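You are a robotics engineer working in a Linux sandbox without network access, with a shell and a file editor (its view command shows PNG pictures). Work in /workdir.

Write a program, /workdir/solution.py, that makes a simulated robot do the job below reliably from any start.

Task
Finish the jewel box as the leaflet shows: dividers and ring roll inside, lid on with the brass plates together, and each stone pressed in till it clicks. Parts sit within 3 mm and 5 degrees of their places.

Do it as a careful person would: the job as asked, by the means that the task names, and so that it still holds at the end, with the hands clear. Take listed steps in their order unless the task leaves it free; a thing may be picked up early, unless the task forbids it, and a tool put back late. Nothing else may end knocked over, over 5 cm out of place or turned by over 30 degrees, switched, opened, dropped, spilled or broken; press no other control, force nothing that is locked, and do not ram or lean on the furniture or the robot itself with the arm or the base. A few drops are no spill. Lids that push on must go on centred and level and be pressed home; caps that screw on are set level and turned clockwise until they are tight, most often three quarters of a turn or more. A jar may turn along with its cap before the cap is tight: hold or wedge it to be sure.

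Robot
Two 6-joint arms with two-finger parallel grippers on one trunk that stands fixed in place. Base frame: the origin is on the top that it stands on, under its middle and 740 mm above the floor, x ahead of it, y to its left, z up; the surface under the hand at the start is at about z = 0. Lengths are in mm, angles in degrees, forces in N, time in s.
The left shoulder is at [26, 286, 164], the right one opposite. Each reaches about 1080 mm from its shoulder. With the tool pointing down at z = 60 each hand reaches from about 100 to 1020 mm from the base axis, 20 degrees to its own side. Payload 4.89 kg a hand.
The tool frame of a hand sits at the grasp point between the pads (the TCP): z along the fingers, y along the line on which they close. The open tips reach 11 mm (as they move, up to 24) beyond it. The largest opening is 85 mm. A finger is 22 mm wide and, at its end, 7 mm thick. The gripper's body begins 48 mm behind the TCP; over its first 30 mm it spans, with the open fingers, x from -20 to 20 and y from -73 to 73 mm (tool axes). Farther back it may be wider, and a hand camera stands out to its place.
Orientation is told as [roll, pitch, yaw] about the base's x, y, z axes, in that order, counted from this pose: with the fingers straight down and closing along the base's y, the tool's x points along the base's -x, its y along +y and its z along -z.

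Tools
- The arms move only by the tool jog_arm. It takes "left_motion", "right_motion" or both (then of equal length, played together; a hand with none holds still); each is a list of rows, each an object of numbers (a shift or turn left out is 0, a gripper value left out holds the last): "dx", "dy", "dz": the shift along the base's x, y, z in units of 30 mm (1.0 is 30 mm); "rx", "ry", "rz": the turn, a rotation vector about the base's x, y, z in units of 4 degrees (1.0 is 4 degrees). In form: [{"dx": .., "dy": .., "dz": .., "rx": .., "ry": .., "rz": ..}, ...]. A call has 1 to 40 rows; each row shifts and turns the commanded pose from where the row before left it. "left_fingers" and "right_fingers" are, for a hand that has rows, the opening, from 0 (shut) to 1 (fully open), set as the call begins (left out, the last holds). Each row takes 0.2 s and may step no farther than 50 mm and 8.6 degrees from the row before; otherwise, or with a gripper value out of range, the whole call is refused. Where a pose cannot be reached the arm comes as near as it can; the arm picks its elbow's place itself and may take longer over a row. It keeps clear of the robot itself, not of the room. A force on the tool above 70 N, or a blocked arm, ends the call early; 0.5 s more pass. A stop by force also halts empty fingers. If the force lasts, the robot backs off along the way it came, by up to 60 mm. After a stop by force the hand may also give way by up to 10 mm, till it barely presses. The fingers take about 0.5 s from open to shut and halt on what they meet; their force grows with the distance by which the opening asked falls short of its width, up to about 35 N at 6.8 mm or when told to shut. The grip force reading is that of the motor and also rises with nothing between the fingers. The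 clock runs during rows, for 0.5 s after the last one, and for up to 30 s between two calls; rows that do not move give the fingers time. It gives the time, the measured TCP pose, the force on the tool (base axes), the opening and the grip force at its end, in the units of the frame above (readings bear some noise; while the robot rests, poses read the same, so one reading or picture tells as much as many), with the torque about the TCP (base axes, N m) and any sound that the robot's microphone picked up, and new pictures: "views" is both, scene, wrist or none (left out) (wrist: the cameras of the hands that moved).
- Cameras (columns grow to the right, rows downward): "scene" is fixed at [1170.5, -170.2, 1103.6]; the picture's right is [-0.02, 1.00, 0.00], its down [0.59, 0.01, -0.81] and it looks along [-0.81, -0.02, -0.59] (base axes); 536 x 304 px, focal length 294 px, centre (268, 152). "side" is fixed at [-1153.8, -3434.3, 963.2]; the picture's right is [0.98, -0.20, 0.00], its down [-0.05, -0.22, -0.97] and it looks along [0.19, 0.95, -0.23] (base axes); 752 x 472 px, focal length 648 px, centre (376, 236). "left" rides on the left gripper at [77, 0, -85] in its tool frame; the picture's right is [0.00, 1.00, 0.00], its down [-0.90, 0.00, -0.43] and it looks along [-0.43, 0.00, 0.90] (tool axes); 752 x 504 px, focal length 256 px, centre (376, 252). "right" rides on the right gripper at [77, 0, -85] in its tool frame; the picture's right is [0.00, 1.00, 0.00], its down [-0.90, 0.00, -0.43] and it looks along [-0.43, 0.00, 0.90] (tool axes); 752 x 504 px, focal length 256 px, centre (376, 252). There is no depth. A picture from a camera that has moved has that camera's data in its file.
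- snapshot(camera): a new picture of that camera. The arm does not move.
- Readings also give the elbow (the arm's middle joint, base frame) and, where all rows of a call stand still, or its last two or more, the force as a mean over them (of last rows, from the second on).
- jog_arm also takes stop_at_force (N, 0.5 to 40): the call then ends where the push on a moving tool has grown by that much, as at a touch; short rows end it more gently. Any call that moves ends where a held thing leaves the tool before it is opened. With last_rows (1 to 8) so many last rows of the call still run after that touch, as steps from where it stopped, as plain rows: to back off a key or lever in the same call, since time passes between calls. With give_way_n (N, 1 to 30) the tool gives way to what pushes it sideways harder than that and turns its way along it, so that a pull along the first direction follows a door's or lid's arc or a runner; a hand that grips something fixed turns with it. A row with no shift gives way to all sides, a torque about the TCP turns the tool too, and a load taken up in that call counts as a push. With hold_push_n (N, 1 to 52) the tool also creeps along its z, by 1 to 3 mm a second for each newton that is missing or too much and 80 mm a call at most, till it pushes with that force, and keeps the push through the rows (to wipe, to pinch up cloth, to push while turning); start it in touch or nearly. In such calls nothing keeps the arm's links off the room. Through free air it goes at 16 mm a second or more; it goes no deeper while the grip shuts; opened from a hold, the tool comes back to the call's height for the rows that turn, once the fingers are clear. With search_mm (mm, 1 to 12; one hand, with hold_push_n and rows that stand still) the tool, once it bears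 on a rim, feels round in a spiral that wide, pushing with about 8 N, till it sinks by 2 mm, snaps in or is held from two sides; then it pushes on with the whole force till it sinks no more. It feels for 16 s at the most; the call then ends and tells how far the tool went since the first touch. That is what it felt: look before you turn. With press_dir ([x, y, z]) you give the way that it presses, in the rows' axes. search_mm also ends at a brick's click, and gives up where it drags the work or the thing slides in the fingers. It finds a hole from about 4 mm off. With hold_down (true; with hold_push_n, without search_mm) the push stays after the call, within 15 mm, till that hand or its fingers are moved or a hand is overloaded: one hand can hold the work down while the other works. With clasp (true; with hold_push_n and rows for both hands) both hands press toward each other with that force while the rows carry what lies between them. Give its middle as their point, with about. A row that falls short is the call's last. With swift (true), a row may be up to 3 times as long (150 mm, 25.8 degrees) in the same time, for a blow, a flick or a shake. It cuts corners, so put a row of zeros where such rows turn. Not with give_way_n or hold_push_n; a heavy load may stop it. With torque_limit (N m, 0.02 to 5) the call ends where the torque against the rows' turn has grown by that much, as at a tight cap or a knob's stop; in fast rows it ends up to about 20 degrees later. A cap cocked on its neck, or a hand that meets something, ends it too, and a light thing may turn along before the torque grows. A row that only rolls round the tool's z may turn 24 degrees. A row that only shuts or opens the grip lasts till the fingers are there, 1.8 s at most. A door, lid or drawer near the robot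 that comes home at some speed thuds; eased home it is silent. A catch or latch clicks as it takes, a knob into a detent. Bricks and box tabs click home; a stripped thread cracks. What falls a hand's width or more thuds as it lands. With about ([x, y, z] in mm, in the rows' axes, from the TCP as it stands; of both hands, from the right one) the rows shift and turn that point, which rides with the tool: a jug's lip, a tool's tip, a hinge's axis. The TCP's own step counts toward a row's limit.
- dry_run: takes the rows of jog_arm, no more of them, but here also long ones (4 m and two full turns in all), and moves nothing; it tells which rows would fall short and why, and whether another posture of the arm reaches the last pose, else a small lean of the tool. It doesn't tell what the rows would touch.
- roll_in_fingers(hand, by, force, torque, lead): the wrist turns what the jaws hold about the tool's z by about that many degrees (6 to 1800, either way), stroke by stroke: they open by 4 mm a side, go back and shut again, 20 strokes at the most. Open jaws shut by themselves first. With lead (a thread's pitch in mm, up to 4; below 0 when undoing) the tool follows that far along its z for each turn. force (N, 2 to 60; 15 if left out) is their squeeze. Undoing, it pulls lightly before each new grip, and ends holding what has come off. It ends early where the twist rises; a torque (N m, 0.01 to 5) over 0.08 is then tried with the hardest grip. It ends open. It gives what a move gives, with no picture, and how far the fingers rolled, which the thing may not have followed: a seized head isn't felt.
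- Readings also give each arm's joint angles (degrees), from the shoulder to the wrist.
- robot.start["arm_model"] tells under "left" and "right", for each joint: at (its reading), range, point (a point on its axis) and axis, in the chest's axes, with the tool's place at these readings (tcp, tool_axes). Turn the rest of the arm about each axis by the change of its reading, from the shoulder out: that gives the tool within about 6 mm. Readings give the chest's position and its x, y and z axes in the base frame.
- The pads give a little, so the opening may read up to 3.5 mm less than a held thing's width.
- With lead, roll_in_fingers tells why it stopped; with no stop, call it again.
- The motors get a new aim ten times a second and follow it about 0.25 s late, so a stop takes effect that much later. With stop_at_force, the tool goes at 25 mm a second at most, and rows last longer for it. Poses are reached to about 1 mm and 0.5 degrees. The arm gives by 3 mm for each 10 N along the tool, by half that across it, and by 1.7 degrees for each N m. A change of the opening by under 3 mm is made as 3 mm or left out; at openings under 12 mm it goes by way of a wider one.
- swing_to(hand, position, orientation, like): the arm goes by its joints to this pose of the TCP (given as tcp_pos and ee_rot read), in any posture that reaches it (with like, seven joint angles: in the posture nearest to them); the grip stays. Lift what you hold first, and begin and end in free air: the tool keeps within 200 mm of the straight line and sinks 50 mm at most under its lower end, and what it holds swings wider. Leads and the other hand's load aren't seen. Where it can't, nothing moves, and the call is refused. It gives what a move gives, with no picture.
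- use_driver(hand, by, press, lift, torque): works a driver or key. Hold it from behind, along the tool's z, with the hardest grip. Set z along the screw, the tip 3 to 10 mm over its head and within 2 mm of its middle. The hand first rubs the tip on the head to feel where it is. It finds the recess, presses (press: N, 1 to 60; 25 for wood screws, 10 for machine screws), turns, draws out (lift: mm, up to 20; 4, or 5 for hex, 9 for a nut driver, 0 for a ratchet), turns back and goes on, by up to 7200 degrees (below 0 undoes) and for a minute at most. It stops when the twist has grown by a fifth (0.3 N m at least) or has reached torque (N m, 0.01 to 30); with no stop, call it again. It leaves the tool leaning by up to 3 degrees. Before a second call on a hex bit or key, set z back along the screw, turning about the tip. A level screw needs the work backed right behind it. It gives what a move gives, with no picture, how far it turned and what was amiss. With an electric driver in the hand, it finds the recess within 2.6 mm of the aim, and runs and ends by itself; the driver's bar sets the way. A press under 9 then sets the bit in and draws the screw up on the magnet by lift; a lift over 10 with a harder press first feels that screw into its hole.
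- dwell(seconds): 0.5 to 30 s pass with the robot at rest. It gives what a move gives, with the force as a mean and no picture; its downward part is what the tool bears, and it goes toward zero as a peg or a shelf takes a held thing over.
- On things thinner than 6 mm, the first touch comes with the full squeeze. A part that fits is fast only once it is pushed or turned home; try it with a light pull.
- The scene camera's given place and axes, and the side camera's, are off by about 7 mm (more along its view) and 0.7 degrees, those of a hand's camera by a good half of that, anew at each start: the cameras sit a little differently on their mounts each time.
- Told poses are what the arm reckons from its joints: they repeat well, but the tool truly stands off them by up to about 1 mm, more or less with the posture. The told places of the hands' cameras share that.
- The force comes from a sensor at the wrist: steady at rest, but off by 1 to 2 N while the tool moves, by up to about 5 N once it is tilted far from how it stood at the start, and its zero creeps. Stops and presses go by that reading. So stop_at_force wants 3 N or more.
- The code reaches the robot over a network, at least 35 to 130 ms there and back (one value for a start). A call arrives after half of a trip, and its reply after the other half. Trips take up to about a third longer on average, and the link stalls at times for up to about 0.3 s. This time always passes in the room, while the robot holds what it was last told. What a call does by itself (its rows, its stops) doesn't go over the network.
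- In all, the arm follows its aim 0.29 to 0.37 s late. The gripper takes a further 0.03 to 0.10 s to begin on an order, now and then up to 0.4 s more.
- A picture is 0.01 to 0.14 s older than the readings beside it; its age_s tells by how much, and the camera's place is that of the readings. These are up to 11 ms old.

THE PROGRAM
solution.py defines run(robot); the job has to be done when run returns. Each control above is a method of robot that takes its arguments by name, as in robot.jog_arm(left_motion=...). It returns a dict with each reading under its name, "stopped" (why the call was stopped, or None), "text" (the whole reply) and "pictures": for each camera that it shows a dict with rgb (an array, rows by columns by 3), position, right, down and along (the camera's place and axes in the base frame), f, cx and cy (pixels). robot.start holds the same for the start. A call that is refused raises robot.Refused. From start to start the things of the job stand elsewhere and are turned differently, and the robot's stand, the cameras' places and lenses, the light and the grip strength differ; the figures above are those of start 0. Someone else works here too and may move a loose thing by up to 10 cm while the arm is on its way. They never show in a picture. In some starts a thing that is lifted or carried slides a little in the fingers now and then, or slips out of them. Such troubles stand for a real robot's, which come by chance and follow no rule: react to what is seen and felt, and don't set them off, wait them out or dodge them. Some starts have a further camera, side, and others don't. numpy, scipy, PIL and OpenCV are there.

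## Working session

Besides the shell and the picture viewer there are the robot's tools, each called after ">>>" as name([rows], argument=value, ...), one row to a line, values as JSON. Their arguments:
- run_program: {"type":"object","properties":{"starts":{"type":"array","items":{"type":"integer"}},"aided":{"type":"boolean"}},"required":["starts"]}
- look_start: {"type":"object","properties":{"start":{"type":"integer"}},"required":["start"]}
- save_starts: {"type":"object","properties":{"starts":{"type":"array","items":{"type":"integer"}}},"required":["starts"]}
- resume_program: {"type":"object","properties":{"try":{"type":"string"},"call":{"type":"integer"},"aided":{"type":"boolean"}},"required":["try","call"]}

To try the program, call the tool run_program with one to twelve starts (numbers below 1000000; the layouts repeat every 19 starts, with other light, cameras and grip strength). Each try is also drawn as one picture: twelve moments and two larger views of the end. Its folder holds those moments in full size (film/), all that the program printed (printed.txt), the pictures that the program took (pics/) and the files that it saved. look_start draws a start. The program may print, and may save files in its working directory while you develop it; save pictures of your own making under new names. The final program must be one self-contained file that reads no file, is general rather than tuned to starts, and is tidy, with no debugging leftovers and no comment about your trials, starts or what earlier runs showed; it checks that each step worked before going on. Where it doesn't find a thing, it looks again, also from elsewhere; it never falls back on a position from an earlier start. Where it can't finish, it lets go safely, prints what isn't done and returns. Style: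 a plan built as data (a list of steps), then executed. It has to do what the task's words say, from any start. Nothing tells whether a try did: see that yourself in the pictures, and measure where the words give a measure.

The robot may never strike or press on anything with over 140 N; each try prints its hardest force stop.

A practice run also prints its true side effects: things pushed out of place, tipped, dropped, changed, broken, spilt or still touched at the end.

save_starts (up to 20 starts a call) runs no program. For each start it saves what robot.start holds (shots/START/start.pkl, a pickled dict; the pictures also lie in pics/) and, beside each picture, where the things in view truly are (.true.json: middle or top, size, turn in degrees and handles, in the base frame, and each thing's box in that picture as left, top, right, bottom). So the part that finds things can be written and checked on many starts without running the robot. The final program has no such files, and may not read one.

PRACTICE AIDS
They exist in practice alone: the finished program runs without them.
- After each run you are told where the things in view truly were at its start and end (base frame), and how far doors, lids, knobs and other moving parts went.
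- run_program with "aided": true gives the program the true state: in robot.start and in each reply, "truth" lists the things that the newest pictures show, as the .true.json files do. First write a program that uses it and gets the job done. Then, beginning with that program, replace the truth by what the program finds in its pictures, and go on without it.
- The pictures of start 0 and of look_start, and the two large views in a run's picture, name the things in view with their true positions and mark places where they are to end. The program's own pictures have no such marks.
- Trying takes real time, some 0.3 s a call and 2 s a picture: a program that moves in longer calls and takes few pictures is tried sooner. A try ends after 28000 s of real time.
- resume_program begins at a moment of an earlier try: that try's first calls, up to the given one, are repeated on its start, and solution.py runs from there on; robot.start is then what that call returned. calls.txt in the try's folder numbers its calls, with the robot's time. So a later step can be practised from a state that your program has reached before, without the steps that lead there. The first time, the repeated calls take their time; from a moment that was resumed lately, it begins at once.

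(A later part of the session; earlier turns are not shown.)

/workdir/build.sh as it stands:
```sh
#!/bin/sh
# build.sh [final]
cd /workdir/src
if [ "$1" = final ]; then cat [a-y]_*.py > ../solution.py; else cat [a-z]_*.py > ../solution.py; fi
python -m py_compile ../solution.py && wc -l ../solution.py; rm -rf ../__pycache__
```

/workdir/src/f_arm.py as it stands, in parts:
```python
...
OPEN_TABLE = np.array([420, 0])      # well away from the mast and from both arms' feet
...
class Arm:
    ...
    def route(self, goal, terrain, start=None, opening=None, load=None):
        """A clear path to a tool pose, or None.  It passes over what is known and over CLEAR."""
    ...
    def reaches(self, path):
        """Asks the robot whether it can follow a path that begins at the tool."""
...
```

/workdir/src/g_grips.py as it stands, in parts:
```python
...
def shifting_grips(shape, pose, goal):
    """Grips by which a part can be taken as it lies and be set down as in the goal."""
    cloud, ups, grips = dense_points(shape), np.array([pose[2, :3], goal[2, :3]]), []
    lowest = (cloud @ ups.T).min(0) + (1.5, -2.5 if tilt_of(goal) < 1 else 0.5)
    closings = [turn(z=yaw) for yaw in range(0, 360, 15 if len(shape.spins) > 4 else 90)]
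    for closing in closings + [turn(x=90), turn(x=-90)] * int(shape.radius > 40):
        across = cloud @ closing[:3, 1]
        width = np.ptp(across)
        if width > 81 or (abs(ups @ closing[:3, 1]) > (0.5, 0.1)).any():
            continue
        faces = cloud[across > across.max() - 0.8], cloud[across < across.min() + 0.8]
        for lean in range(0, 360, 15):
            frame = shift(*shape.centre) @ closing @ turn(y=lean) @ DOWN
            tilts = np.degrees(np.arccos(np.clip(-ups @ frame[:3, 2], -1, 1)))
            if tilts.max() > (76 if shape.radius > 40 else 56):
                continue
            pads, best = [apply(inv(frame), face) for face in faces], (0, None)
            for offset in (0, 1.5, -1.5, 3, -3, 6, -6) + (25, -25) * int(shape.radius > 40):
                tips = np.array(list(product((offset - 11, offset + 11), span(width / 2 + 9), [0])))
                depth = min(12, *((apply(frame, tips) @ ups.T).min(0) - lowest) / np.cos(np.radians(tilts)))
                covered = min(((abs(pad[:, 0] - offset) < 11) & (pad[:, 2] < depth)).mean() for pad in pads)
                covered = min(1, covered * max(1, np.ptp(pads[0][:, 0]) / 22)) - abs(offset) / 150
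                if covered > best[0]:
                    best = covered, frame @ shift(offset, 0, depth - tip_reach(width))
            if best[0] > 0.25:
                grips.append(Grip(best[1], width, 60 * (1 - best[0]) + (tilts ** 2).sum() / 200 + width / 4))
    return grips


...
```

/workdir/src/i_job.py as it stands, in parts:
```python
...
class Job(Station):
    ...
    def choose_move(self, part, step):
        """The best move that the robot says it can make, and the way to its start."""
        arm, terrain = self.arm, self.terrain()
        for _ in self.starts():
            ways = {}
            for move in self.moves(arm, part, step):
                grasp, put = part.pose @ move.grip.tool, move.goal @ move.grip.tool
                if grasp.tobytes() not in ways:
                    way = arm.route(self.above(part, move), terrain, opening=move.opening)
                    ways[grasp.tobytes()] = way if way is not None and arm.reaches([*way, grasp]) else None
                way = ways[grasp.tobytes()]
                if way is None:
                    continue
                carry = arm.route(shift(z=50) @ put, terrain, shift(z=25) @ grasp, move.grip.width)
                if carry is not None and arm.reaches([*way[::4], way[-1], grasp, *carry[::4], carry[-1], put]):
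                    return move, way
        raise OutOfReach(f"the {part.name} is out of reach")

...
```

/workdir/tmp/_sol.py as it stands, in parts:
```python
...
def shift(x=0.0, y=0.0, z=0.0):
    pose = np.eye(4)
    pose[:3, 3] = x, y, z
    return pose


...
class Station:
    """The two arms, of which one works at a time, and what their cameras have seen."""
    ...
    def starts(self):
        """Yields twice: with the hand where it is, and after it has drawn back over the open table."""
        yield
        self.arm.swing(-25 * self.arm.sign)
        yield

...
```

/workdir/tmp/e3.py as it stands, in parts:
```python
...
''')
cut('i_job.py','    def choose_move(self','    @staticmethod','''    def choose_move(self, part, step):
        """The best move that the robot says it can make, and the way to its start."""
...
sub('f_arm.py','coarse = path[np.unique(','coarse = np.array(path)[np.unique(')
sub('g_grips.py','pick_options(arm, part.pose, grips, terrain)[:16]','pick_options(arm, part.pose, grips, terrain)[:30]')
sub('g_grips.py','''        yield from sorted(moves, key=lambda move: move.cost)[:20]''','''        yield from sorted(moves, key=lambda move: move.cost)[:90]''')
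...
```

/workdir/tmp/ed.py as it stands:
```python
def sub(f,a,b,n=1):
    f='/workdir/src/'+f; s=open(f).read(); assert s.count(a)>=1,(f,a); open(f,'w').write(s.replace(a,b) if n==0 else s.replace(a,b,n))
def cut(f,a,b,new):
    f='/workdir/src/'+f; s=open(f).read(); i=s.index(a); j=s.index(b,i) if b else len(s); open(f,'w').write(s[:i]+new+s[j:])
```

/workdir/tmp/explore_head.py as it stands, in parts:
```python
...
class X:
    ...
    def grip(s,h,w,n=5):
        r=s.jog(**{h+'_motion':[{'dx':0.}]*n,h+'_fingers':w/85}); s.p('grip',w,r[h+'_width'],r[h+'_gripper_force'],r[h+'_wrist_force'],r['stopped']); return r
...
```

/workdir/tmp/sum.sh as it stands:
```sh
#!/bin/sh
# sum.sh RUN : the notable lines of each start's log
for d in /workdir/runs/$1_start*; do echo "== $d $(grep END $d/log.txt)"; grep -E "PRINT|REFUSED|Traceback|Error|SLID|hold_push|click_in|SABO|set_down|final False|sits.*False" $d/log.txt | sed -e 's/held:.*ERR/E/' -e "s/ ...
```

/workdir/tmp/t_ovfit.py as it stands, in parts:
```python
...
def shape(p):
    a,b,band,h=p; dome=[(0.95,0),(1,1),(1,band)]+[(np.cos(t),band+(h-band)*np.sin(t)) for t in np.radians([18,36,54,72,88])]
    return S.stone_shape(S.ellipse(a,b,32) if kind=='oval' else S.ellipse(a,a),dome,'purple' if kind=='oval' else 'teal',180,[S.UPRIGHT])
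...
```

```bash
cd /workdir/tmp; grep -n -E "PRINT|choose_move|perform|settle oval|find oval|set_down" ../runs/019_start14/log.txt | cut -c1-150 | sed -n 12,70p; grep END ../runs/019_start14/log.txt
```

```text
68:[151 p30 t228] set_down tooltilt 15
69:[154 p31 t230] settle oval v1 [1.   6.04] [416.8, -91.5, 8.4] y142.2 T0.0 ERR [-0.2, 0.5, 0.4] y0.2 trueT0
70:[157 p32 t232] settle oval v2 [  0.94 722.42] [416.7, -91.4, 8.4] y142.4 T0.0 ERR [-0.3, 0.6, 0.4] y0.4 trueT0
71:[159 p32 t232] choose_move oval left cost 7 final True open 40 tooltilt 0
78:[179 p34 t267] perform oval True ==========
79:[182 p35 t271] settle oval v1 [ 0.99 40.86] [172.6, -350.4, 8.4] y162.3 T0.0 ERR [-0.4, 0.6, 0.4] y-0.7 trueT0
80:[185 p36 t275] settle oval v2 [  0.96 518.41] [172.5, -350.8, 8.4] y161.1 T0.0 ERR [-0.5, 0.2, 0.4] y-1.9 trueT0
109:[219 p36 t283] PRINT oval: the oval stone is out of reach
111:[238 p41 t323] settle oval v1 [0.85 4.27] [174.6, -348.8, 8.4] y163.9 T180.0 ERR [1.6, 2.2, 0.4] y0.9 trueT0
112:[241 p42 t327] settle oval v2 [  0.85 266.34] [171.4, -351.1, 8.4] y163.0 T0.0 ERR [-1.6, -0.1, 0.4] y-0.0 trueT0
133:[269 p42 t334] PRINT oval: the oval stone is out of reach
134:[276 p43 t354] settle oval v1 [1.   0.98] [172.6, -350.0, 8.4] y162.1 T0.0 ERR [-0.4, 1.0, 0.4] y-0.9 trueT0
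135:[279 p44 t359] settle oval v2 [  0.96 455.69] [172.5, -350.5, 8.4] y160.7 T0.0 ERR [-0.5, 0.5, 0.4] y-2.3 trueT0
168:[317 p44 t367] PRINT oval: the oval stone is out of reach
169:[324 p45 t389] settle oval v1 [ 0.84 24.68] [174.4, -347.9, 8.4] y-15.3 T180.0 ERR [1.4, 3.1, 0.4] y1.7 trueT0
170:[327 p46 t393] settle oval v2 [  0.89 316.66] [171.2, -350.1, 8.4] y163.8 T0.0 ERR [-1.8, 0.9, 0.4] y0.8 trueT0
184:[346 p46 t402] PRINT oval: the oval stone is out of reach
185:[353 p47 t423] settle oval v1 [ 0.99 25.96] [172.6, -349.9, 8.4] y162.8 T0.0 ERR [-0.4, 1.1, 0.4] y-0.2 trueT0
186:[356 p48 t427] settle oval v2 [  0.96 471.75] [172.5, -350.4, 8.4] y160.7 T0.0 ERR [-0.5, 0.6, 0.4] y-2.3 trueT0
219:[394 p48 t435] PRINT oval: the oval stone is out of reach
220:[401 p49 t457] settle oval v1 [ 0.86 23.89] [174.4, -347.9, 8.4] y-15.1 T180.0 ERR [1.4, 3.1, 0.4] y1.9 trueT0
221:[404 p50 t461] settle oval v2 [  0.9  308.38] [171.1, -350.0, 8.4] y164.7 T0.0 ERR [-1.9, 1.0, 0.4] y1.7 trueT0
233:[422 p50 t470] choose_move oval right cost 456 final False open 50 tooltilt 45
237:[438 p51 t499] set_down tooltilt 45
238:[441 p52 t502] settle oval v1 [ 1.   56.75] [354.9, -329.9, 8.4] y-2.2 T0.0 ERR [-0.1, 1.1, 0.4] y-0.2 trueT0
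239:[444 p53 t504] settle oval v2 [  0.94 704.95] [355.0, -330.1, 8.4] y-1.4 T0.0 ERR [0.0, 0.9, 0.4] y0.6 trueT0
240:[446 p53 t504] choose_move oval right cost 3 final True open 40 tooltilt 0
247:[466 p55 t537] perform oval True ==========
250:[474 p57 t542] choose_move round right cost 14 final True open 39 tooltilt 0
257:[488 p59 t565] perform round True ==========
260:[501 p61 t591] choose_move round left cost 14 final True open 39 tooltilt 0
267:[516 p63 t616] perform round True ==========
270:[524 p65 t620] choose_move square left cost 16 final True open 37 tooltilt 0
277:[537 p67 t641] perform square True ==========
282:[548 p70 t653] choose_move square left cost 230 final False open 37 tooltilt 15
287:[560 p71 t676] set_down tooltilt 15
290:[568 p73 t680] choose_move square left cost 15 final True open 37 tooltilt 0
297:[587 p75 t712] perform square True ==========
298:[589 p75 t717] PRINT The box is finished.
[589 p75 t717] END cpu 43 wall 769
```

```bash
cd /workdir/tmp; sed -n '113,132p;222,233p' ../runs/019_start14/log.txt | sed -e 's/hand would fall short//' -e 's/; another.*//' -e 's/\(row [0-9]*\), [0-9, ]*, \([0-9]*\) (/\1..\2 (/' | cut -c1-150; sed -n '81,108p' ../runs/019_start14/log.txt | sed -e 's/hand would fall short//' -e 's/; another.*//' -e 's/\(row [0-9]*\), [0-9, ]*, \([0-9]*\) (/\1..\2 (/' | cut -c1-150 | awk 'NR%3==0'
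```

```text
[242 p42 t327]    dry right : row 26 (row 26: the arm would meet the robot's body; short by 10.0 mm and 0.0 degrees; no clear posture reaches the last
[244 p42 t327]    dry right : row 8, 9 (row 8: the arm would meet the robot's body; short by 24.0 mm and 0.0 degrees
[245 p42 t327]    dry right : row 8 (row 8: the arm would meet the robot's body; short by 24.0 mm and 0.0 degrees
[246 p42 t327]    dry right : row 8 (row 8: the arm would meet the robot's body; short by 24.0 mm and 0.0 degrees
[248 p42 t327]    dry right : row 8, 9 (row 8: the arm would meet the robot's body; short by 24.0 mm and 0.0 degrees
[249 p42 t327]    dry right : row 8, 9 (row 8: the arm would meet the robot's body; short by 24.0 mm and 0.0 degrees
[250 p42 t327]    dry right : row 8, 9 (row 8: the arm would meet the robot's body; short by 24.0 mm and 0.0 degrees
[252 p42 t327]    dry right : row 9..17 (row 9: the arm would meet the robot's body; short by 24.0 mm and 0.0 degrees
[253 p42 t327]    dry right : row 9..15 (row 9: the arm would meet the robot's body; short by 24.0 mm and 0.0 degrees
[254 p42 t327]    dry right : row 9..17 (row 9: the arm would meet the robot's body; short by 24.0 mm and 0.0 degrees
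[257 p42 t334]    dry right : row 36 (row 36: the arm would meet the robot's body; short by 7.0 mm and 0.0 degrees; no clear posture reaches the last 
[259 p42 t334]    dry right : row 12 (row 12: the arm would meet the robot's body; short by 23.0 mm and 0.0 degrees
[260 p42 t334]    dry right : row 12 (row 12: the arm would meet the robot's body; short by 23.0 mm and 0.0 degrees
[261 p42 t334]    dry right : row 12 (row 12: the arm would meet the robot's body; short by 23.0 mm and 0.0 degrees
[263 p42 t334]    dry right : row 12, 13 (row 12: the arm would meet the robot's body; short by 23.0 mm and 0.0 degrees
[264 p42 t334]    dry right : row 12, 13 (row 12: the arm would meet the robot's body; short by 23.0 mm and 0.0 degrees
[265 p42 t334]    dry right : row 12 (row 12: the arm would meet the robot's body; short by 23.0 mm and 0.0 degrees
[267 p42 t334]    dry right : row 11..19 (row 11: the arm would meet the robot's body; short by 21.0 mm and 0.0 degrees
[268 p42 t334]    dry right : row 11..16 (row 11: the arm would meet the robot's body; short by 21.0 mm and 0.0 degrees
[269 p42 t334]    dry right : row 11..19 (row 11: the arm would meet the robot's body; short by 21.0 mm and 0.0 degrees
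[406 p50 t461]    dry right : row 8, 9 (row 8: the arm would meet the robot's body; short by 24.0 mm and 0.0 degrees
[407 p50 t461]    dry right : row 8, 9 (row 8: the arm would meet the robot's body; short by 24.0 mm and 0.0 degrees
[408 p50 t461]    dry right : row 8, 9 (row 8: the arm would meet the robot's body; short by 24.0 mm and 0.0 degrees
[411 p50 t470]    dry right : row 36 (row 36: the arm would meet the robot's body; short by 5.0 mm and 0.0 degrees; no clear posture reaches the last 
[413 p50 t470]    dry right : row 12 (row 12: the arm would meet the robot's body; short by 24.0 mm and 0.0 degrees
[414 p50 t470]    dry right : row 12 (row 12: the arm would meet the robot's body; short by 24.0 mm and 0.0 degrees
[415 p50 t470]    dry right : row 12 (row 12: the arm would meet the robot's body; short by 24.0 mm and 0.0 degrees
[417 p50 t470]    dry right : row 12, 13 (row 12: the arm would meet the robot's body; short by 24.0 mm and 0.0 degrees
[418 p50 t470]    dry right : row 12, 13 (row 12: the arm would meet the robot's body; short by 24.0 mm and 0.0 degrees
[419 p50 t470]    dry right : row 12, 13 (row 12: the arm would meet the robot's body; short by 24.0 mm and 0.0 degrees
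[421 p50 t470]    dry right : row 13..19 (row 13: the arm would meet the robot's body; short by 24.0 mm and 14.0 degrees
[422 p50 t470] choose_move oval right cost 456 final False open 50 tooltilt 45
[188 p36 t275]    dry left : row 8..18 (row 8: the arm would meet the robot's body; short by 3.0 mm and 5.0 degrees; no clear posture reach
[191 p36 t275]    dry left : row 17 (row 17: the arm would meet the robot's body; short by 13.0 mm and 0.0 degrees; no clear posture reaches the last 
[195 p36 t275]    dry left : row 6 (row 6: the arm would meet the robot's body; short by 21.0 mm and 0.0 degrees
[199 p36 t275]    dry left : row 1..9 (row 1: the arm would meet the robot's body; short by 13.0 mm and 21.0 degrees
[204 p36 t283]    dry left : row 39 (row 39: the arm would meet the robot's body; short by 60.0 mm and 0.0 degrees; no clear posture reaches the last 
[207 p36 t283]    dry left : row 38, 39 (row 38: the arm would meet the other arm; short by 10.0 mm and 3.0 degrees; no clear posture reaches the last
[210 p36 t283]    dry left : row 39 (row 39: the arm would meet the other arm; short by 36.0 mm and 0.0 degrees; no clear posture reaches the last pos
[214 p36 t283]    dry left : row 17 (row 17: the arm would meet the robot's body; short by 21.0 mm and 0.0 degrees
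[218 p36 t283]    dry left : row 17 (row 17: the arm would meet the robot's body; short by 21.0 mm and 0.0 degrees
```

```bash
cd /workdir/tmp; cat > e6.py <<'EOF'
from ed import *
sub('i_job.py','''carry = arm.route(shift(z=50) @ put, terrain, shift(z=25) @ grasp, move.grip.width)
                if carry is not None and arm.reaches([*way[::4], way[-1], grasp, *carry[::4], carry[-1], put]):''','''carry = arm.route(shift(z=50) @ put, terrain, way[-1], move.grip.width)
                if carry is not None and arm.reaches([*way[::4], *carry[::4], carry[-1], put]):''')
sub('g_grips.py','(76 if shape.radius > 40 else 56)','(76 if shape.radius > 40 else 61)')
EOF
python e6.py; cd ..; ./build.sh
```

```text
1977 ../solution.py
```

>>> run_program(starts=[100,101,102,103,104,105,109])

```text
start 100: the program ran to its end; ended at 442 s after 298 calls; force stops 0; side effects: none; picture: runs/020_start100/film.png
truly, at the start (base frame, mm): jewel box middle [166.0, 167.0, 21.0], turned -3.0 degrees; short divider middle [320.0, 352.0, 17.0], turned -122.0 degrees; long divider middle [364.0, 324.0, 17.0], turned -122.0 degrees; ring roll middle [456.0, 109.0, 12.0], turned -118.0 degrees; jewel box lid middle [512.0, -250.0, 23.0], turned 75.0 degrees; oval stone middle [396.0, -19.0, 8.0], turned 124.0 degrees; round stone middle [275.0, 9.0, 8.0], turned -137.0 degrees; square stone middle [456.0, 5.0, 7.0], turned 143.0 degrees; square stone middle [350.0, 142.0, 7.0], turned -31.0 degrees; leaflet middle [617.0, 80.0, 133.0], turned -90.0 degrees; divider rack middle [342.0, 338.0, 6.0], turned -122.0 degrees; stone board middle [273.0, -140.0, 3.0], turned -90.0 degrees
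truly, at the end (base frame, mm): jewel box middle [168.0, 169.0, 21.0], turned -5.0 degrees; long divider middle [168.0, 169.0, 21.0], turned -5.0 degrees; ring roll middle [196.0, 192.0, 20.0], turned 175.0 degrees; jewel box lid middle [169.0, 170.0, 58.0], turned -5.0 degrees; oval stone middle [114.0, 175.0, 60.0], turned 174.0 degrees; oval stone middle [223.0, 165.0, 60.0], turned -5.0 degrees; round stone middle [145.0, 204.0, 60.0], turned -54.0 degrees; round stone middle [198.0, 199.0, 60.0], turned -116.0 degrees; square stone middle [139.0, 141.0, 59.0], turned 85.0 degrees; square stone middle [192.0, 136.0, 59.0], turned -6.0 degrees; divider rack middle [343.0, 338.0, 6.0], turned -122.0 degrees
lid: the lid has moved
The box is finished.

start 101: the program ran to its end; ended at 445 s after 326 calls; force stops 0; side effects: none; picture: runs/020_start101/film.png
truly, at the start (base frame, mm): jewel box middle [415.0, 44.0, 21.0], turned -82.0 degrees; short divider middle [353.0, 246.0, 17.0], turned -68.0 degrees; long divider middle [401.0, 265.0, 17.0], turned -68.0 degrees; ring roll middle [318.0, 429.0, 12.0], turned 75.0 degrees; jewel box lid middle [449.0, -158.0, 23.0], turned 85.0 degrees; oval stone middle [203.0, 183.0, 8.0], turned -140.0 degrees; leaflet middle [613.0, 158.0, 133.0], turned -89.0 degrees; divider rack middle [377.0, 255.0, 6.0], turned -68.0 degrees
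truly, at the end (base frame, mm): jewel box middle [415.0, 44.0, 21.0], turned -82.0 degrees; short divider middle [412.0, 66.0, 21.0], turned 7.0 degrees; long divider middle [415.0, 44.0, 21.0], turned -82.0 degrees; ring roll middle [443.0, 20.0, 20.0], turned -83.0 degrees; jewel box lid middle [416.0, 43.0, 58.0], turned -82.0 degrees; oval stone middle [408.0, 98.0, 60.0], turned -83.0 degrees; oval stone middle [423.0, -11.0, 60.0], turned 98.0 degrees; round stone middle [444.0, 74.0, 60.0], turned 93.0 degrees; round stone middle [451.0, 21.0, 60.0], turned -109.0 degrees; square stone middle [380.0, 66.0, 59.0], turned 7.0 degrees; square stone middle [388.0, 12.0, 59.0], turned -82.0 degrees
lid: the lid slipped out of the fingers
oval: the fingers missed the oval stone
The box is finished.

start 102: the program ran to its end; ended at 454 s after 317 calls; force stops 0; side effects: none; picture: runs/020_start102/film.png
truly, at the start (base frame, mm): jewel box middle [195.0, -28.0, 21.0], turned 4.0 degrees; short divider middle [385.0, 218.0, 17.0], turned -94.0 degrees; long divider middle [436.0, 214.0, 17.0], turned -94.0 degrees; ring roll middle [258.0, 228.0, 12.0], turned 105.0 degrees; jewel box lid middle [417.0, -270.0, 23.0], turned -81.0 degrees; oval stone middle [348.0, -130.0, 8.0], turned 1.0 degrees; oval stone middle [282.0, -357.0, 14.0], turned 122.0 degrees; round stone middle [324.0, -42.0, 8.0], turned -9.0 degrees; round stone middle [481.0, 20.0, 8.0], turned -172.0 degrees; square stone middle [149.0, -159.0, 7.0], turned 20.0 degrees; square stone middle [179.0, -210.0, 7.0], turned 37.0 degrees; leaflet middle [617.0, -20.0, 133.0], turned -90.0 degrees; divider rack middle [410.0, 216.0, 6.0], turned -94.0 degrees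; scrap tray middle [415.0, -640.0, 11.0], turned -90.0 degrees; candle cup middle [355.0, -840.0, 189.0], turned -90.0 degrees; drip pan middle [355.0, -840.0, 170.0], turned -90.0 degrees
truly, at the end (base frame, mm): jewel box middle [195.0, -29.0, 21.0], turned 5.0 degrees; short divider middle [174.0, -31.0, 21.0], turned -85.0 degrees; long divider middle [196.0, -29.0, 21.0], turned 5.0 degrees; ring roll middle [220.0, -1.0, 20.0], turned -175.0 degrees; jewel box lid middle [196.0, -29.0, 58.0], turned 6.0 degrees; oval stone middle [251.0, -24.0, 60.0], turned 7.0 degrees; oval stone middle [141.0, -35.0, 60.0], turned -175.0 degrees; round stone middle [220.0, 5.0, 60.0], turned -19.0 degrees; round stone middle [166.0, 0.0, 60.0], turned 153.0 degrees; square stone middle [226.0, -59.0, 59.0], turned 6.0 degrees; square stone middle [172.0, -64.0, 59.0], turned 6.0 degrees
The box is finished.

start 103: the program ran to its end; ended at 545 s after 359 calls; force stops 0; side effects: none; picture: runs/020_start103/film.png
truly, at the start (base frame, mm): jewel box middle [384.0, 87.0, 21.0], turned -11.0 degrees; short divider middle [390.0, 278.0, 17.0], turned -58.0 degrees; long divider middle [434.0, 306.0, 17.0], turned -58.0 degrees; ring roll middle [154.0, 264.0, 12.0], turned 113.0 degrees; jewel box lid middle [411.0, -188.0, 23.0], turned -88.0 degrees; oval stone middle [329.0, 188.0, 8.0], turned -98.0 degrees; leaflet middle [608.0, 35.0, 133.0], turned -91.0 degrees; divider rack middle [412.0, 292.0, 6.0], turned -58.0 degrees
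truly, at the end (base frame, mm): jewel box middle [383.0, 87.0, 21.0], turned -11.0 degrees; jewel box lid middle [383.0, 87.0, 58.0], turned -11.0 degrees; oval stone middle [437.0, 77.0, 60.0], turned 171.0 degrees; oval stone middle [329.0, 97.0, 60.0], turned -10.0 degrees; round stone middle [362.0, 123.0, 60.0], turned -24.0 degrees; round stone middle [415.0, 113.0, 60.0], turned 170.0 degrees; square stone middle [350.0, 60.0, 59.0], turned 169.0 degrees; square stone middle [403.0, 50.0, 59.0], turned 169.0 degrees; divider rack middle [412.0, 292.0, 6.0], turned -58.0 degrees
lid: the lid slipped out of the fingers
lid: the lid is not where it was
The box is finished.

start 104: the program ran to its end; ended at 492 s after 337 calls; force stops 0; side effects: none; picture: runs/020_start104/film.png
truly, at the start (base frame, mm): jewel box middle [366.0, 76.0, 21.0], turned 171.0 degrees; short divider middle [341.0, 245.0, 17.0], turned -87.0 degrees; long divider middle [393.0, 248.0, 17.0], turned -87.0 degrees; ring roll middle [161.0, 147.0, 12.0], turned -12.0 degrees; jewel box lid middle [428.0, -250.0, 23.0], turned -100.0 degrees; oval stone middle [353.0, -29.0, 8.0], turned -12.0 degrees; round stone middle [329.0, -74.0, 8.0], turned -170.0 degrees; round stone middle [295.0, -24.0, 8.0], turned 151.0 degrees; square stone middle [224.0, 10.0, 7.0], turned -18.0 degrees; leaflet middle [617.0, 30.0, 133.0], turned -90.0 degrees; divider rack middle [367.0, 246.0, 6.0], turned -87.0 degrees
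truly, at the end (base frame, mm): jewel box middle [367.0, 77.0, 21.0], turned 169.0 degrees; short divider middle [389.0, 73.0, 21.0], turned -101.0 degrees; long divider middle [367.0, 78.0, 21.0], turned 169.0 degrees; jewel box lid middle [368.0, 77.0, 58.0], turned 169.0 degrees; oval stone middle [314.0, 87.0, 60.0], turned -11.0 degrees; oval stone middle [422.0, 67.0, 60.0], turned -11.0 degrees; round stone middle [388.0, 41.0, 60.0], turned -165.0 degrees; round stone middle [335.0, 51.0, 60.0], turned 161.0 degrees; square stone middle [347.0, 114.0, 59.0], turned -11.0 degrees; square stone middle [400.0, 103.0, 59.0], turned -101.0 degrees; candle cup middle [355.0, -790.0, 189.0], turned -90.0 degrees; drip pan middle [355.0, -790.0, 170.0], turned -90.0 degrees; purple cone bead middle [355.0, -790.0, 153.0], turned -90.0 degrees; scrap tray middle [415.0, -590.0, 11.0], turned -90.0 degrees; leaflet middle [617.0, -790.0, 133.0], turned -90.0 degrees; cracked bead middle [285.0, -630.0, 15.0], turned -90.0 degrees
oval: the fingers missed the oval stone
oval: the oval stone has moved
The box is finished.

start 105: the program ran to its end; ended at 559 s after 391 calls; force stops 0; side effects: none; picture: runs/020_start105/film.png
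truly, at the start (base frame, mm): jewel box middle [170.0, 86.0, 21.0], turned 21.0 degrees; short divider middle [363.0, 221.0, 17.0], turned -75.0 degrees; long divider middle [413.0, 235.0, 17.0], turned -75.0 degrees; ring roll middle [230.0, 267.0, 12.0], turned 41.0 degrees; jewel box lid middle [342.0, 33.0, 23.0], turned -91.0 degrees; oval stone middle [458.0, -153.0, 8.0], turned 129.0 degrees; oval stone middle [351.0, -295.0, 11.0], turned 156.0 degrees; round stone middle [237.0, -266.0, 11.0], turned -42.0 degrees; round stone middle [179.0, -349.0, 8.0], turned -91.0 degrees; square stone middle [377.0, -382.0, 7.0], turned 94.0 degrees; square stone middle [205.0, -54.0, 7.0], turned -128.0 degrees; leaflet middle [611.0, -65.0, 133.0], turned -88.0 degrees; divider rack middle [388.0, 228.0, 6.0], turned -75.0 degrees; scrap tray middle [415.0, -640.0, 11.0], turned -90.0 degrees
truly, at the end (base frame, mm): jewel box middle [169.0, 86.0, 21.0], turned 21.0 degrees; short divider middle [148.0, 78.0, 21.0], turned -69.0 degrees; long divider middle [169.0, 85.0, 21.0], turned 21.0 degrees; ring roll middle [185.0, 118.0, 20.0], turned 21.0 degrees; jewel box lid middle [168.0, 85.0, 58.0], turned 21.0 degrees; oval stone middle [220.0, 105.0, 60.0], turned -158.0 degrees; oval stone middle [117.0, 65.0, 60.0], turned -159.0 degrees; round stone middle [182.0, 125.0, 60.0], turned 4.0 degrees; round stone middle [132.0, 105.0, 60.0], turned -51.0 degrees; square stone middle [155.0, 46.0, 59.0], turned -159.0 degrees; square stone middle [205.0, 65.0, 59.0], turned -159.0 degrees; candle cup middle [355.0, -840.0, 189.0], turned -90.0 degrees; drip pan middle [355.0, -840.0, 170.0], turned -90.0 degrees; scrap tray middle [415.0, -640.0, 11.0],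 turned -90.0 degrees; purple cone bead middle [355.0, -840.0, 153.0], turned -90.0 degrees; leaflet middle [617.0, -840.0, 133.0], turned -90.0 degrees
The box is finished.

start 109: the program ran to its end; ended at 568 s after 364 calls; force stops 0; side effects: none; picture: runs/020_start109/film.png
truly, at the start (base frame, mm): jewel box middle [355.0, 75.0, 21.0], turned 76.0 degrees; short divider middle [365.0, 235.0, 17.0], turned -54.0 degrees; long divider middle [407.0, 265.0, 17.0], turned -54.0 degrees; ring roll middle [514.0, 279.0, 12.0], turned 14.0 degrees; jewel box lid middle [431.0, -140.0, 23.0], turned -91.0 degrees; oval stone middle [173.0, -351.0, 8.0], turned 163.0 degrees; oval stone middle [314.0, -82.0, 12.0], turned -46.0 degrees; round stone middle [182.0, -6.0, 8.0], turned -179.0 degrees; round stone middle [116.0, -249.0, 8.0], turned 56.0 degrees; square stone middle [243.0, -14.0, 7.0], turned 9.0 degrees; square stone middle [138.0, -171.0, 7.0], turned 41.0 degrees; leaflet middle [610.0, 20.0, 133.0], turned -90.0 degrees; divider rack middle [386.0, 250.0, 6.0], turned -54.0 degrees
truly, at the end (base frame, mm): jewel box middle [355.0, 77.0, 21.0], turned 75.0 degrees; short divider middle [349.0, 55.0, 21.0], turned -15.0 degrees; long divider middle [355.0, 76.0, 21.0], turned 75.0 degrees; ring roll middle [338.0, 110.0, 20.0], turned -104.0 degrees; jewel box lid middle [356.0, 77.0, 58.0], turned 75.0 degrees; oval stone middle [342.0, 24.0, 60.0], turned -105.0 degrees; oval stone middle [370.0, 130.0, 60.0], turned 77.0 degrees; round stone middle [332.0, 111.0, 60.0], turned 175.0 degrees; round stone middle [318.0, 59.0, 60.0], turned 99.0 degrees; square stone middle [394.0, 95.0, 59.0], turned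 -15.0 degrees; square stone middle [380.0, 43.0, 59.0], turned 76.0 degrees; candle cup middle [355.0, -790.0, 189.0], turned -90.0 degrees; drip pan middle [355.0, -790.0, 170.0], turned -90.0 degrees; purple cone bead middle [355.0, -790.0, 153.0], turned -90.0 degrees; scrap tray middle [415.0, -590.0, 11.0], turned -90.0 degrees; leaflet middle [617.0, -790.0, 133.0], turned -90.0 degrees
The box is finished.
```

```bash
cd /workdir/tmp; ls ../runs/020_start100; python chk.py - <<'EOF'
100 : jewel box middle [168.0, 169.0, 21.0], turned -5.0 degrees; long divider middle [168.0, 169.0, 21.0], turned -5.0 degrees; ring roll middle [196.0, 192.0, 20.0], turned 175.0 degrees; jewel box lid middle [169.0, 170.0, 58.0], turned -5.0 degrees; oval stone middle [114.0, 175.0, 60.0], turned 174.0 degrees; oval stone middle [223.0, 165.0, 60.0], turned -5.0 degrees; round stone middle [145.0, 204.0, 60.0], turned -54.0 degrees; round stone middle [198.0, 199.0, 60.0], turned -116.0 degrees; square stone middle [139.0, 141.0, 59.0], turned 85.0 degrees; square stone middle [192.0, 136.0, 59.0], turned -6.0 degrees
101 : jewel box middle [415.0, 44.0, 21.0], turned -82.0 degrees; short divider middle [412.0, 66.0, 21.0], turned 7.0 degrees; long divider middle [415.0, 44.0, 21.0], turned -82.0 degrees; ring roll middle [443.0, 20.0, 20.0], turned -83.0 degrees; jewel box lid middle [416.0, 43.0, 58.0], turned -82.0 degrees; oval stone middle [408.0, 98.0, 60.0], turned -83.0 degrees; oval stone middle [423.0, -11.0, 60.0], turned 98.0 degrees; round stone middle [444.0, 74.0, 60.0], turned 93.0 degrees; round stone middle [451.0, 21.0, 60.0], turned -109.0 degrees; square stone middle [380.0, 66.0, 59.0], turned 7.0 degrees; square stone middle [388.0, 12.0, 59.0], turned -82.0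 degrees
102 : jewel box middle [195.0, -29.0, 21.0], turned 5.0 degrees; short divider middle [174.0, -31.0, 21.0], turned -85.0 degrees; long divider middle [196.0, -29.0, 21.0], turned 5.0 degrees; ring roll middle [220.0, -1.0, 20.0], turned -175.0 degrees; jewel box lid middle [196.0, -29.0, 58.0], turned 6.0 degrees; oval stone middle [251.0, -24.0, 60.0], turned 7.0 degrees; oval stone middle [141.0, -35.0, 60.0], turned -175.0 degrees; round stone middle [220.0, 5.0, 60.0], turned -19.0 degrees; round stone middle [166.0, 0.0, 60.0], turned 153.0 degrees; square stone middle [226.0, -59.0, 59.0], turned 6.0 degrees; square stone middle [172.0, -64.0, 59.0], turned 6.0 degrees
103 : jewel box middle [383.0, 87.0, 21.0], turned -11.0 degrees; jewel box lid middle [383.0, 87.0, 58.0], turned -11.0 degrees; oval stone middle [437.0, 77.0, 60.0], turned 171.0 degrees; oval stone middle [329.0, 97.0, 60.0], turned -10.0 degrees; round stone middle [362.0, 123.0, 60.0], turned -24.0 degrees; round stone middle [415.0, 113.0, 60.0], turned 170.0 degrees; square stone middle [350.0, 60.0, 59.0], turned 169.0 degrees; square stone middle [403.0, 50.0, 59.0], turned 169.0 degrees
104 : jewel box middle [367.0, 77.0, 21.0], turned 169.0 degrees; short divider middle [389.0, 73.0, 21.0], turned -101.0 degrees; long divider middle [367.0, 78.0, 21.0], turned 169.0 degrees; jewel box lid middle [368.0, 77.0, 58.0], turned 169.0 degrees; oval stone middle [314.0, 87.0, 60.0], turned -11.0 degrees; oval stone middle [422.0, 67.0, 60.0], turned -11.0 degrees; round stone middle [388.0, 41.0, 60.0], turned -165.0 degrees; round stone middle [335.0, 51.0, 60.0], turned 161.0 degrees; square stone middle [347.0, 114.0, 59.0], turned -11.0 degrees; square stone middle [400.0, 103.0, 59.0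], turned -101.0 degrees
105 : jewel box middle [169.0, 86.0, 21.0], turned 21.0 degrees; short divider middle [148.0, 78.0, 21.0], turned -69.0 degrees; long divider middle [169.0, 85.0, 21.0], turned 21.0 degrees; ring roll middle [185.0, 118.0, 20.0], turned 21.0 degrees; jewel box lid middle [168.0, 85.0, 58.0], turned 21.0 degrees; oval stone middle [220.0, 105.0, 60.0], turned -158.0 degrees; oval stone middle [117.0, 65.0, 60.0], turned -159.0 degrees; round stone middle [182.0, 125.0, 60.0], turned 4.0 degrees; round stone middle [132.0, 105.0, 60.0], turned -51.0 degrees; square stone middle [155.0, 46.0, 59.0], turned -159.0 degrees; square stone middle [205.0, 65.0, 59.0], turned -159.0 degrees
109 : jewel box middle [355.0, 77.0, 21.0], turned 75.0 degrees; short divider middle [349.0, 55.0, 21.0], turned -15.0 degrees; long divider middle [355.0, 76.0, 21.0], turned 75.0 degrees; ring roll middle [338.0, 110.0, 20.0], turned -104.0 degrees; jewel box lid middle [356.0, 77.0, 58.0], turned 75.0 degrees; oval stone middle [342.0, 24.0, 60.0], turned -105.0 degrees; oval stone middle [370.0, 130.0, 60.0], turned 77.0 degrees; round stone middle [332.0, 111.0, 60.0], turned 175.0 degrees; round stone middle [318.0, 59.0, 60.0], turned 99.0 degrees; square stone middle [394.0, 95.0, 59.0], turned -15.0 degrees; square stone middle [380.0, 43.0, 59.0], turned 76.0 degrees
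EOF
./sum.sh 020 130 12
```

```text
calls.txt
film
film.png
log.txt
pics
printed.txt
rec.pkl
solution.py
100 long:0.0,0 ring:0.7,0 lid:1.4,0 oval:1.4,1/0.8,0 round:1.3,0/0.6,0 square:1.7,0/1.2,1
101 short:0.2,1 long:0.0,0 ring:1.3,1 lid:1.4,0 oval:0.8,1/0.6,0 round:1.6,0/0.9,0 square:0.5,1/1.2,0
102 short:0.9,0 long:1.0,0 ring:1.1,0 lid:1.0,1 oval:1.2,2/1.4,0 round:0.9,0/0.9,0 square:1.4,1/1.3,1
103 lid:0.0,0 oval:0.5,2/0.5,1 round:0.8,0/0.7,0 square:0.8,0/0.6,0
104 short:0.5,0 long:1.0,0 lid:1.0,0 oval:1.1,0/1.1,0 round:0.8,0/0.7,0 square:0.6,0/0.5,0
105 short:0.5,0 long:1.0,0 ring:0.9,0 lid:1.4,0 oval:0.8,1/1.4,0 round:0.9,0/1.2,0 square:0.5,0/1.0,0
109 short:0.8,0 long:1.0,0 ring:1.0,1 lid:1.0,0 oval:1.2,0/0.8,2 round:1.0,0/0.9,0 square:1.1,0/1.1,1
== /workdir/runs/020_start100 [298 p53 t442] END cpu 32 wall 435
[113 p24 t180] PRINT lid: the lid has moved
[134 p27 t214]    SEARCH [166.5, 167.1, 85.8] F [-2.4, 0.2, 4.3] w 20.0   
[246 p45 t371]    SEARCH [143.6, 204.0, 83.4] F [-2.9, 0.9, 4.8] w 20.8   
[298 p53 t442] PRINT The box is finished.
== /workdir/runs/020_start101 [326 p57 t445] END cpu 36 wall 429
[125 p24 t188] PRINT lid: the lid slipped out of the fingers
[201 p37 t288] PRINT oval: the fingers missed the oval stone
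[326 p57 t445] PRINT The box is finished.
== /workdir/runs/020_start102 [317 p54 t454] END cpu 32 wall 442
[53 p11 t92]    SEARCH [172.9, -29.8, 52.2] F [-0.3, -0.5, 0.4] w 5.9   
[172 p33 t252] choose_move oval left cost 231 final False open 50 tooltilt 23
[183 p34 t272] set_down tooltilt 30
[317 p54 t454] PRINT The box is finished.
== /workdir/runs/020_start103 [359 p62 t545] END cpu 36 wall 496
[74 p16 t128]    SEARCH [396.6, 83.7, 44.8] F [-2.3, 1.6, 5.7] w 6.0   
[143 p28 t236] PRINT lid: the lid slipped out of the fingers
[149 p30 t240] PRINT lid: the lid is not where it was
[157 p32 t244] choose_move lid right cost 204 final False open 38 tooltilt 7
[172 p33 t274] set_down tooltilt 0
[359 p62 t545] PRINT The box is finished.
== /workdir/runs/020_start104 [337 p61 t492] END cpu 36 wall 464
[135 p25 t207]    SEARCH [366.1, 76.0, 85.9] F [0.0, -0.5, -0.1] w 20.1   
[175 p33 t257] choose_move oval left cost 256 final False open 50 tooltilt 28
[182 p34 t270] PRINT oval: the fingers missed the oval stone
[192 p36 t281] choose_move oval left cost 259 final False open 50 tooltilt 28
[194 p37 t285] PRINT oval: the oval stone has moved
[337 p61 t492] PRINT The box is finished.
== /workdir/runs/020_start105 [391 p62 t559] END cpu 38 wall 519
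[76 p16 t118]    SEARCH [183.1, 91.3, 44.1] F [-1.7, 0.9, 3.8] w 6.0   
[203 p37 t294] choose_move oval left cost 253 final False open 50 tooltilt 29
[218 p38 t317] set_down tooltilt 30
[259 p45 t369] choose_move round left cost 238 final False open 38 tooltilt 16
[272 p46 t391] set_down tooltilt 45
[391 p62 t559] PRINT The box is finished.
== /workdir/runs/020_start109 [364 p61 t568] END cpu 36 wall 538
[47 p11 t87]    SEARCH [349.5, 54.3, 44.3] F [-1.8, 2.2, 5.6] w 5.9   
[72 p16 t128]    SEARCH [358.5, 91.0, 46.6] F [-2.9, 1.7, 4.0] w 5.9   
[145 p29 t224] choose_move oval left cost 226 final False open 50 tooltilt 8
[161 p30 t252] set_down tooltilt 15
[209 p36 t304] choose_move oval left cost 256 final False open 40 tooltilt 45
[222 p37 t330] set_down tooltilt 45
[364 p61 t568] PRINT The box is finished.
```

View /workdir/runs/020_start103/film.png

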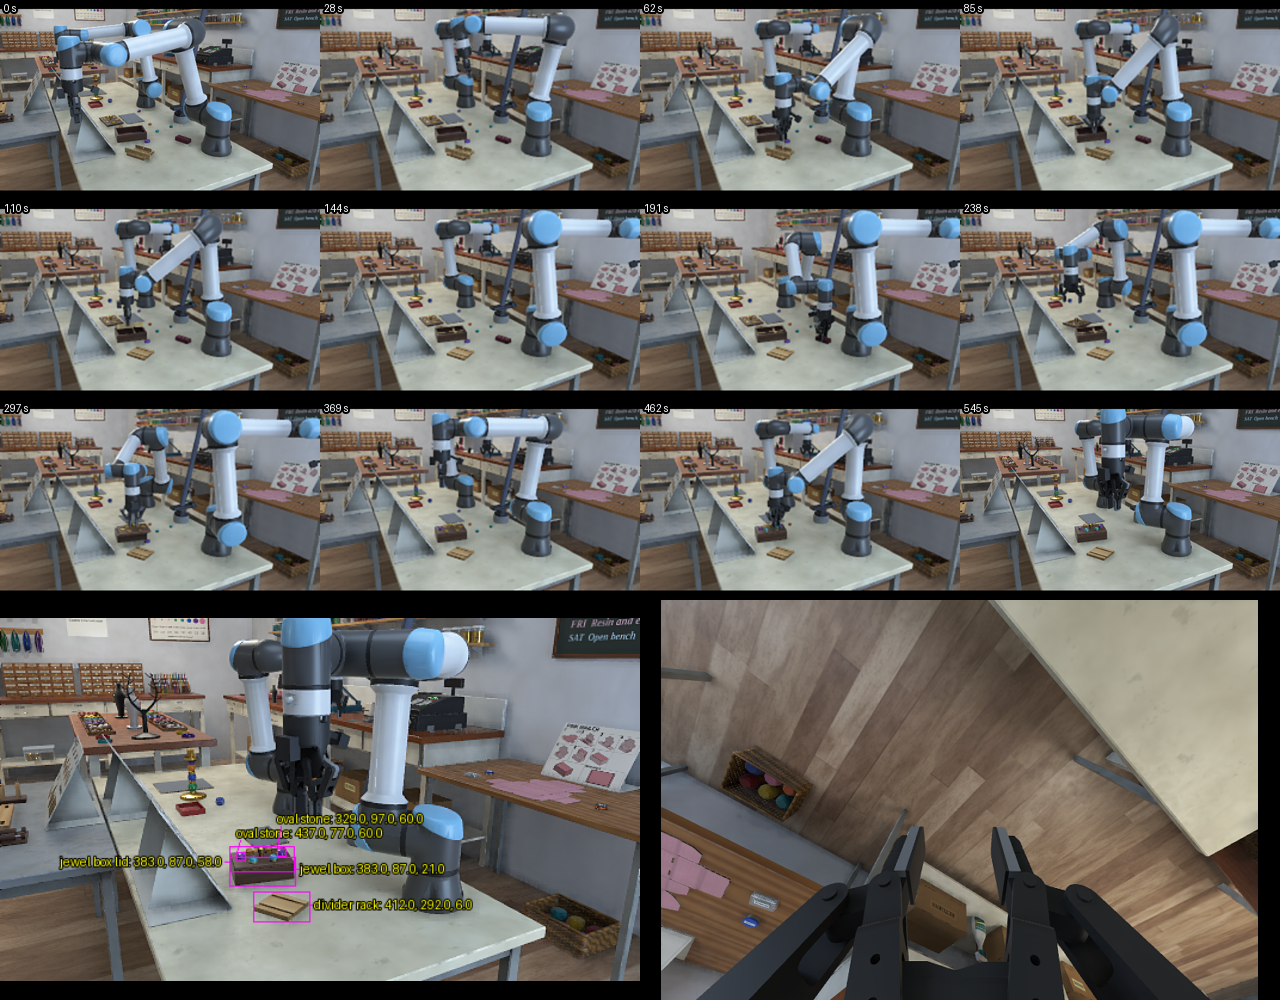

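```bash
cd /workdir; cp solution.py tmp/sol_020.py; sed -i "s/^_DROP=.*/_DROP={'short divider':[(90,(25,0,0))],'long divider':[(90,(-25,0,0))],'ring roll':[(80,(55,0,0))],'oval':[(90,(60,0,0))],'square':[(90,(60,10,0))],'round':[(100,(50,0,0))]}/" src/z_debug.py; ./build.sh
```

```text
1977 ../solution.py
```

>>> run_program(starts=[0,3,16], aided=true)

```text
start 0: the program ran to its end; ended at 1054 s after 699 calls; force stops 0; side effects: none; picture: runs/021_start0/film.png
truly, at the start (base frame, mm): jewel box middle [365.0, 87.0, 21.0], turned -160.0 degrees; short divider middle [394.0, 314.0, 17.0], turned -106.0 degrees; long divider middle [444.0, 300.0, 17.0], turned -106.0 degrees; ring roll middle [194.0, 144.0, 12.0], turned 101.0 degrees; jewel box lid middle [435.0, -199.0, 23.0], turned -92.0 degrees; oval stone middle [413.0, -333.0, 8.0], turned -126.0 degrees; leaflet middle [611.0, 0.0, 133.0], turned -88.0 degrees; scrap tray middle [415.0, -590.0, 11.0], turned -90.0 degrees; divider rack middle [419.0, 307.0, 6.0], turned -106.0 degrees; leaflet middle [617.0, -790.0, 133.0], turned -90.0 degrees
truly, at the end (base frame, mm): jewel box middle [365.0, 87.0, 21.0], turned -160.0 degrees; ring roll middle [349.0, 55.0, 20.0], turned -159.0 degrees; jewel box lid middle [366.0, 88.0, 58.0], turned -160.0 degrees; oval stone middle [314.0, 68.0, 60.0], turned 21.0 degrees; oval stone middle [417.0, 107.0, 60.0], turned -162.0 degrees; round stone middle [352.0, 48.0, 60.0], turned 48.0 degrees; square stone middle [329.0, 108.0, 59.0], turned -70.0 degrees; candle cup middle [355.0, -790.0, 189.0], turned -90.0 degrees; drip pan middle [355.0, -790.0, 170.0], turned -90.0 degrees; purple cone bead middle [355.0, -790.0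, 153.0], turned -90.0 degrees; scrap tray middle [415.0, -590.0, 11.0], turned -90.0 degrees; leaflet middle [624.0, -789.0, 133.0], turned -92.0 degrees; cracked bead middle [285.0, -630.0, 15.0], turned -90.0 degrees; candlestick foot middle [355.0, -790.0, 88.0], turned -90.0 degrees
short divider: dropped on purpose
short divider: the fingers missed the short divider
long divider: dropped on purpose
long divider: the long divider is out of reach
ring roll: the ring roll has moved
ring roll: dropped on purpose
oval: dropped on purpose
round: dropped on purpose
square: dropped on purpose
The box is finished.

start 3: the program ran to its end; ended at 1036 s after 651 calls; force stops 0; side effects: none; picture: runs/021_start3/film.png
truly, at the start (base frame, mm): jewel box middle [195.0, 176.0, 21.0], turned 93.0 degrees; short divider middle [324.0, 39.0, 17.0], turned -104.0 degrees; long divider middle [374.0, 26.0, 17.0], turned -104.0 degrees; ring roll middle [206.0, -17.0, 12.0], turned 32.0 degrees; jewel box lid middle [420.0, -261.0, 23.0], turned 95.0 degrees; oval stone middle [339.0, -80.0, 8.0], turned 14.0 degrees; round stone middle [151.0, -222.0, 8.0], turned -10.0 degrees; square stone middle [449.0, -55.0, 7.0], turned 152.0 degrees; square stone middle [357.0, -144.0, 7.0], turned -53.0 degrees; leaflet middle [605.0, -32.0, 133.0], turned -87.0 degrees; divider rack middle [349.0, 32.0, 6.0], turned -104.0 degrees; scrap tray middle [415.0, -690.0, 11.0], turned -90.0 degrees
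truly, at the end (base frame, mm): jewel box middle [198.0, 176.0, 21.0], turned 94.0 degrees; short divider middle [199.0, 155.0, 21.0], turned 4.0 degrees; long divider middle [198.0, 176.0, 21.0], turned 94.0 degrees; ring roll middle [171.0, 202.0, 20.0], turned -86.0 degrees; jewel box lid middle [199.0, 176.0, 58.0], turned 94.0 degrees; oval stone middle [195.0, 231.0, 60.0], turned 94.0 degrees; oval stone middle [203.0, 121.0, 60.0], turned 94.0 degrees; round stone middle [165.0, 201.0, 60.0], turned 126.0 degrees; round stone middle [169.0, 147.0, 60.0], turned 173.0 degrees; square stone middle [229.0, 205.0, 59.0], turned -176.0 degrees; square stone middle [233.0, 151.0, 59.0], turned 4.0 degrees
short divider: dropped on purpose
short divider: the short divider has moved
long divider: dropped on purpose
ring roll: dropped on purpose
oval: dropped on purpose
round: dropped on purpose
square: dropped on purpose
The box is finished.

start 16: the program ran to its end; ended at 682 s after 462 calls; force stops 0; side effects: none; picture: runs/021_start16/film.png
truly, at the start (base frame, mm): jewel box middle [247.0, 65.0, 21.0], turned -93.0 degrees; short divider middle [359.0, 161.0, 17.0], turned -81.0 degrees; long divider middle [411.0, 169.0, 17.0], turned -81.0 degrees; ring roll middle [87.0, 265.0, 12.0], turned -73.0 degrees; jewel box lid middle [380.0, -319.0, 23.0], turned 83.0 degrees; oval stone middle [192.0, -353.0, 8.0], turned -48.0 degrees; round stone middle [353.0, -83.0, 8.0], turned -53.0 degrees; round stone middle [393.0, 42.0, 8.0], turned -4.0 degrees; leaflet middle [565.0, -91.0, 133.0], turned -89.0 degrees; divider rack middle [385.0, 165.0, 6.0], turned -81.0 degrees; stone board middle [223.0, -240.0, 3.0],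 turned -90.0 degrees; scrap tray middle [365.0, -640.0, 11.0], turned -90.0 degrees
truly, at the end (base frame, mm): jewel box middle [247.0, 65.0, 21.0], turned -93.0 degrees; short divider middle [355.0, 330.0, 46.0], turned 0.0 degrees; long divider middle [411.0, 169.0, 17.0], turned -81.0 degrees; jewel box lid middle [380.0, -319.0, 23.0], turned 83.0 degrees; oval stone middle [192.0, -353.0, 8.0], turned -48.0 degrees; round stone middle [353.0, -83.0, 8.0], turned -53.0 degrees; round stone middle [393.0, 42.0, 8.0], turned -4.0 degrees
short divider: dropped on purpose
Not done: short divider, long divider, ring roll, lid, oval, oval, round, round, square, square
```

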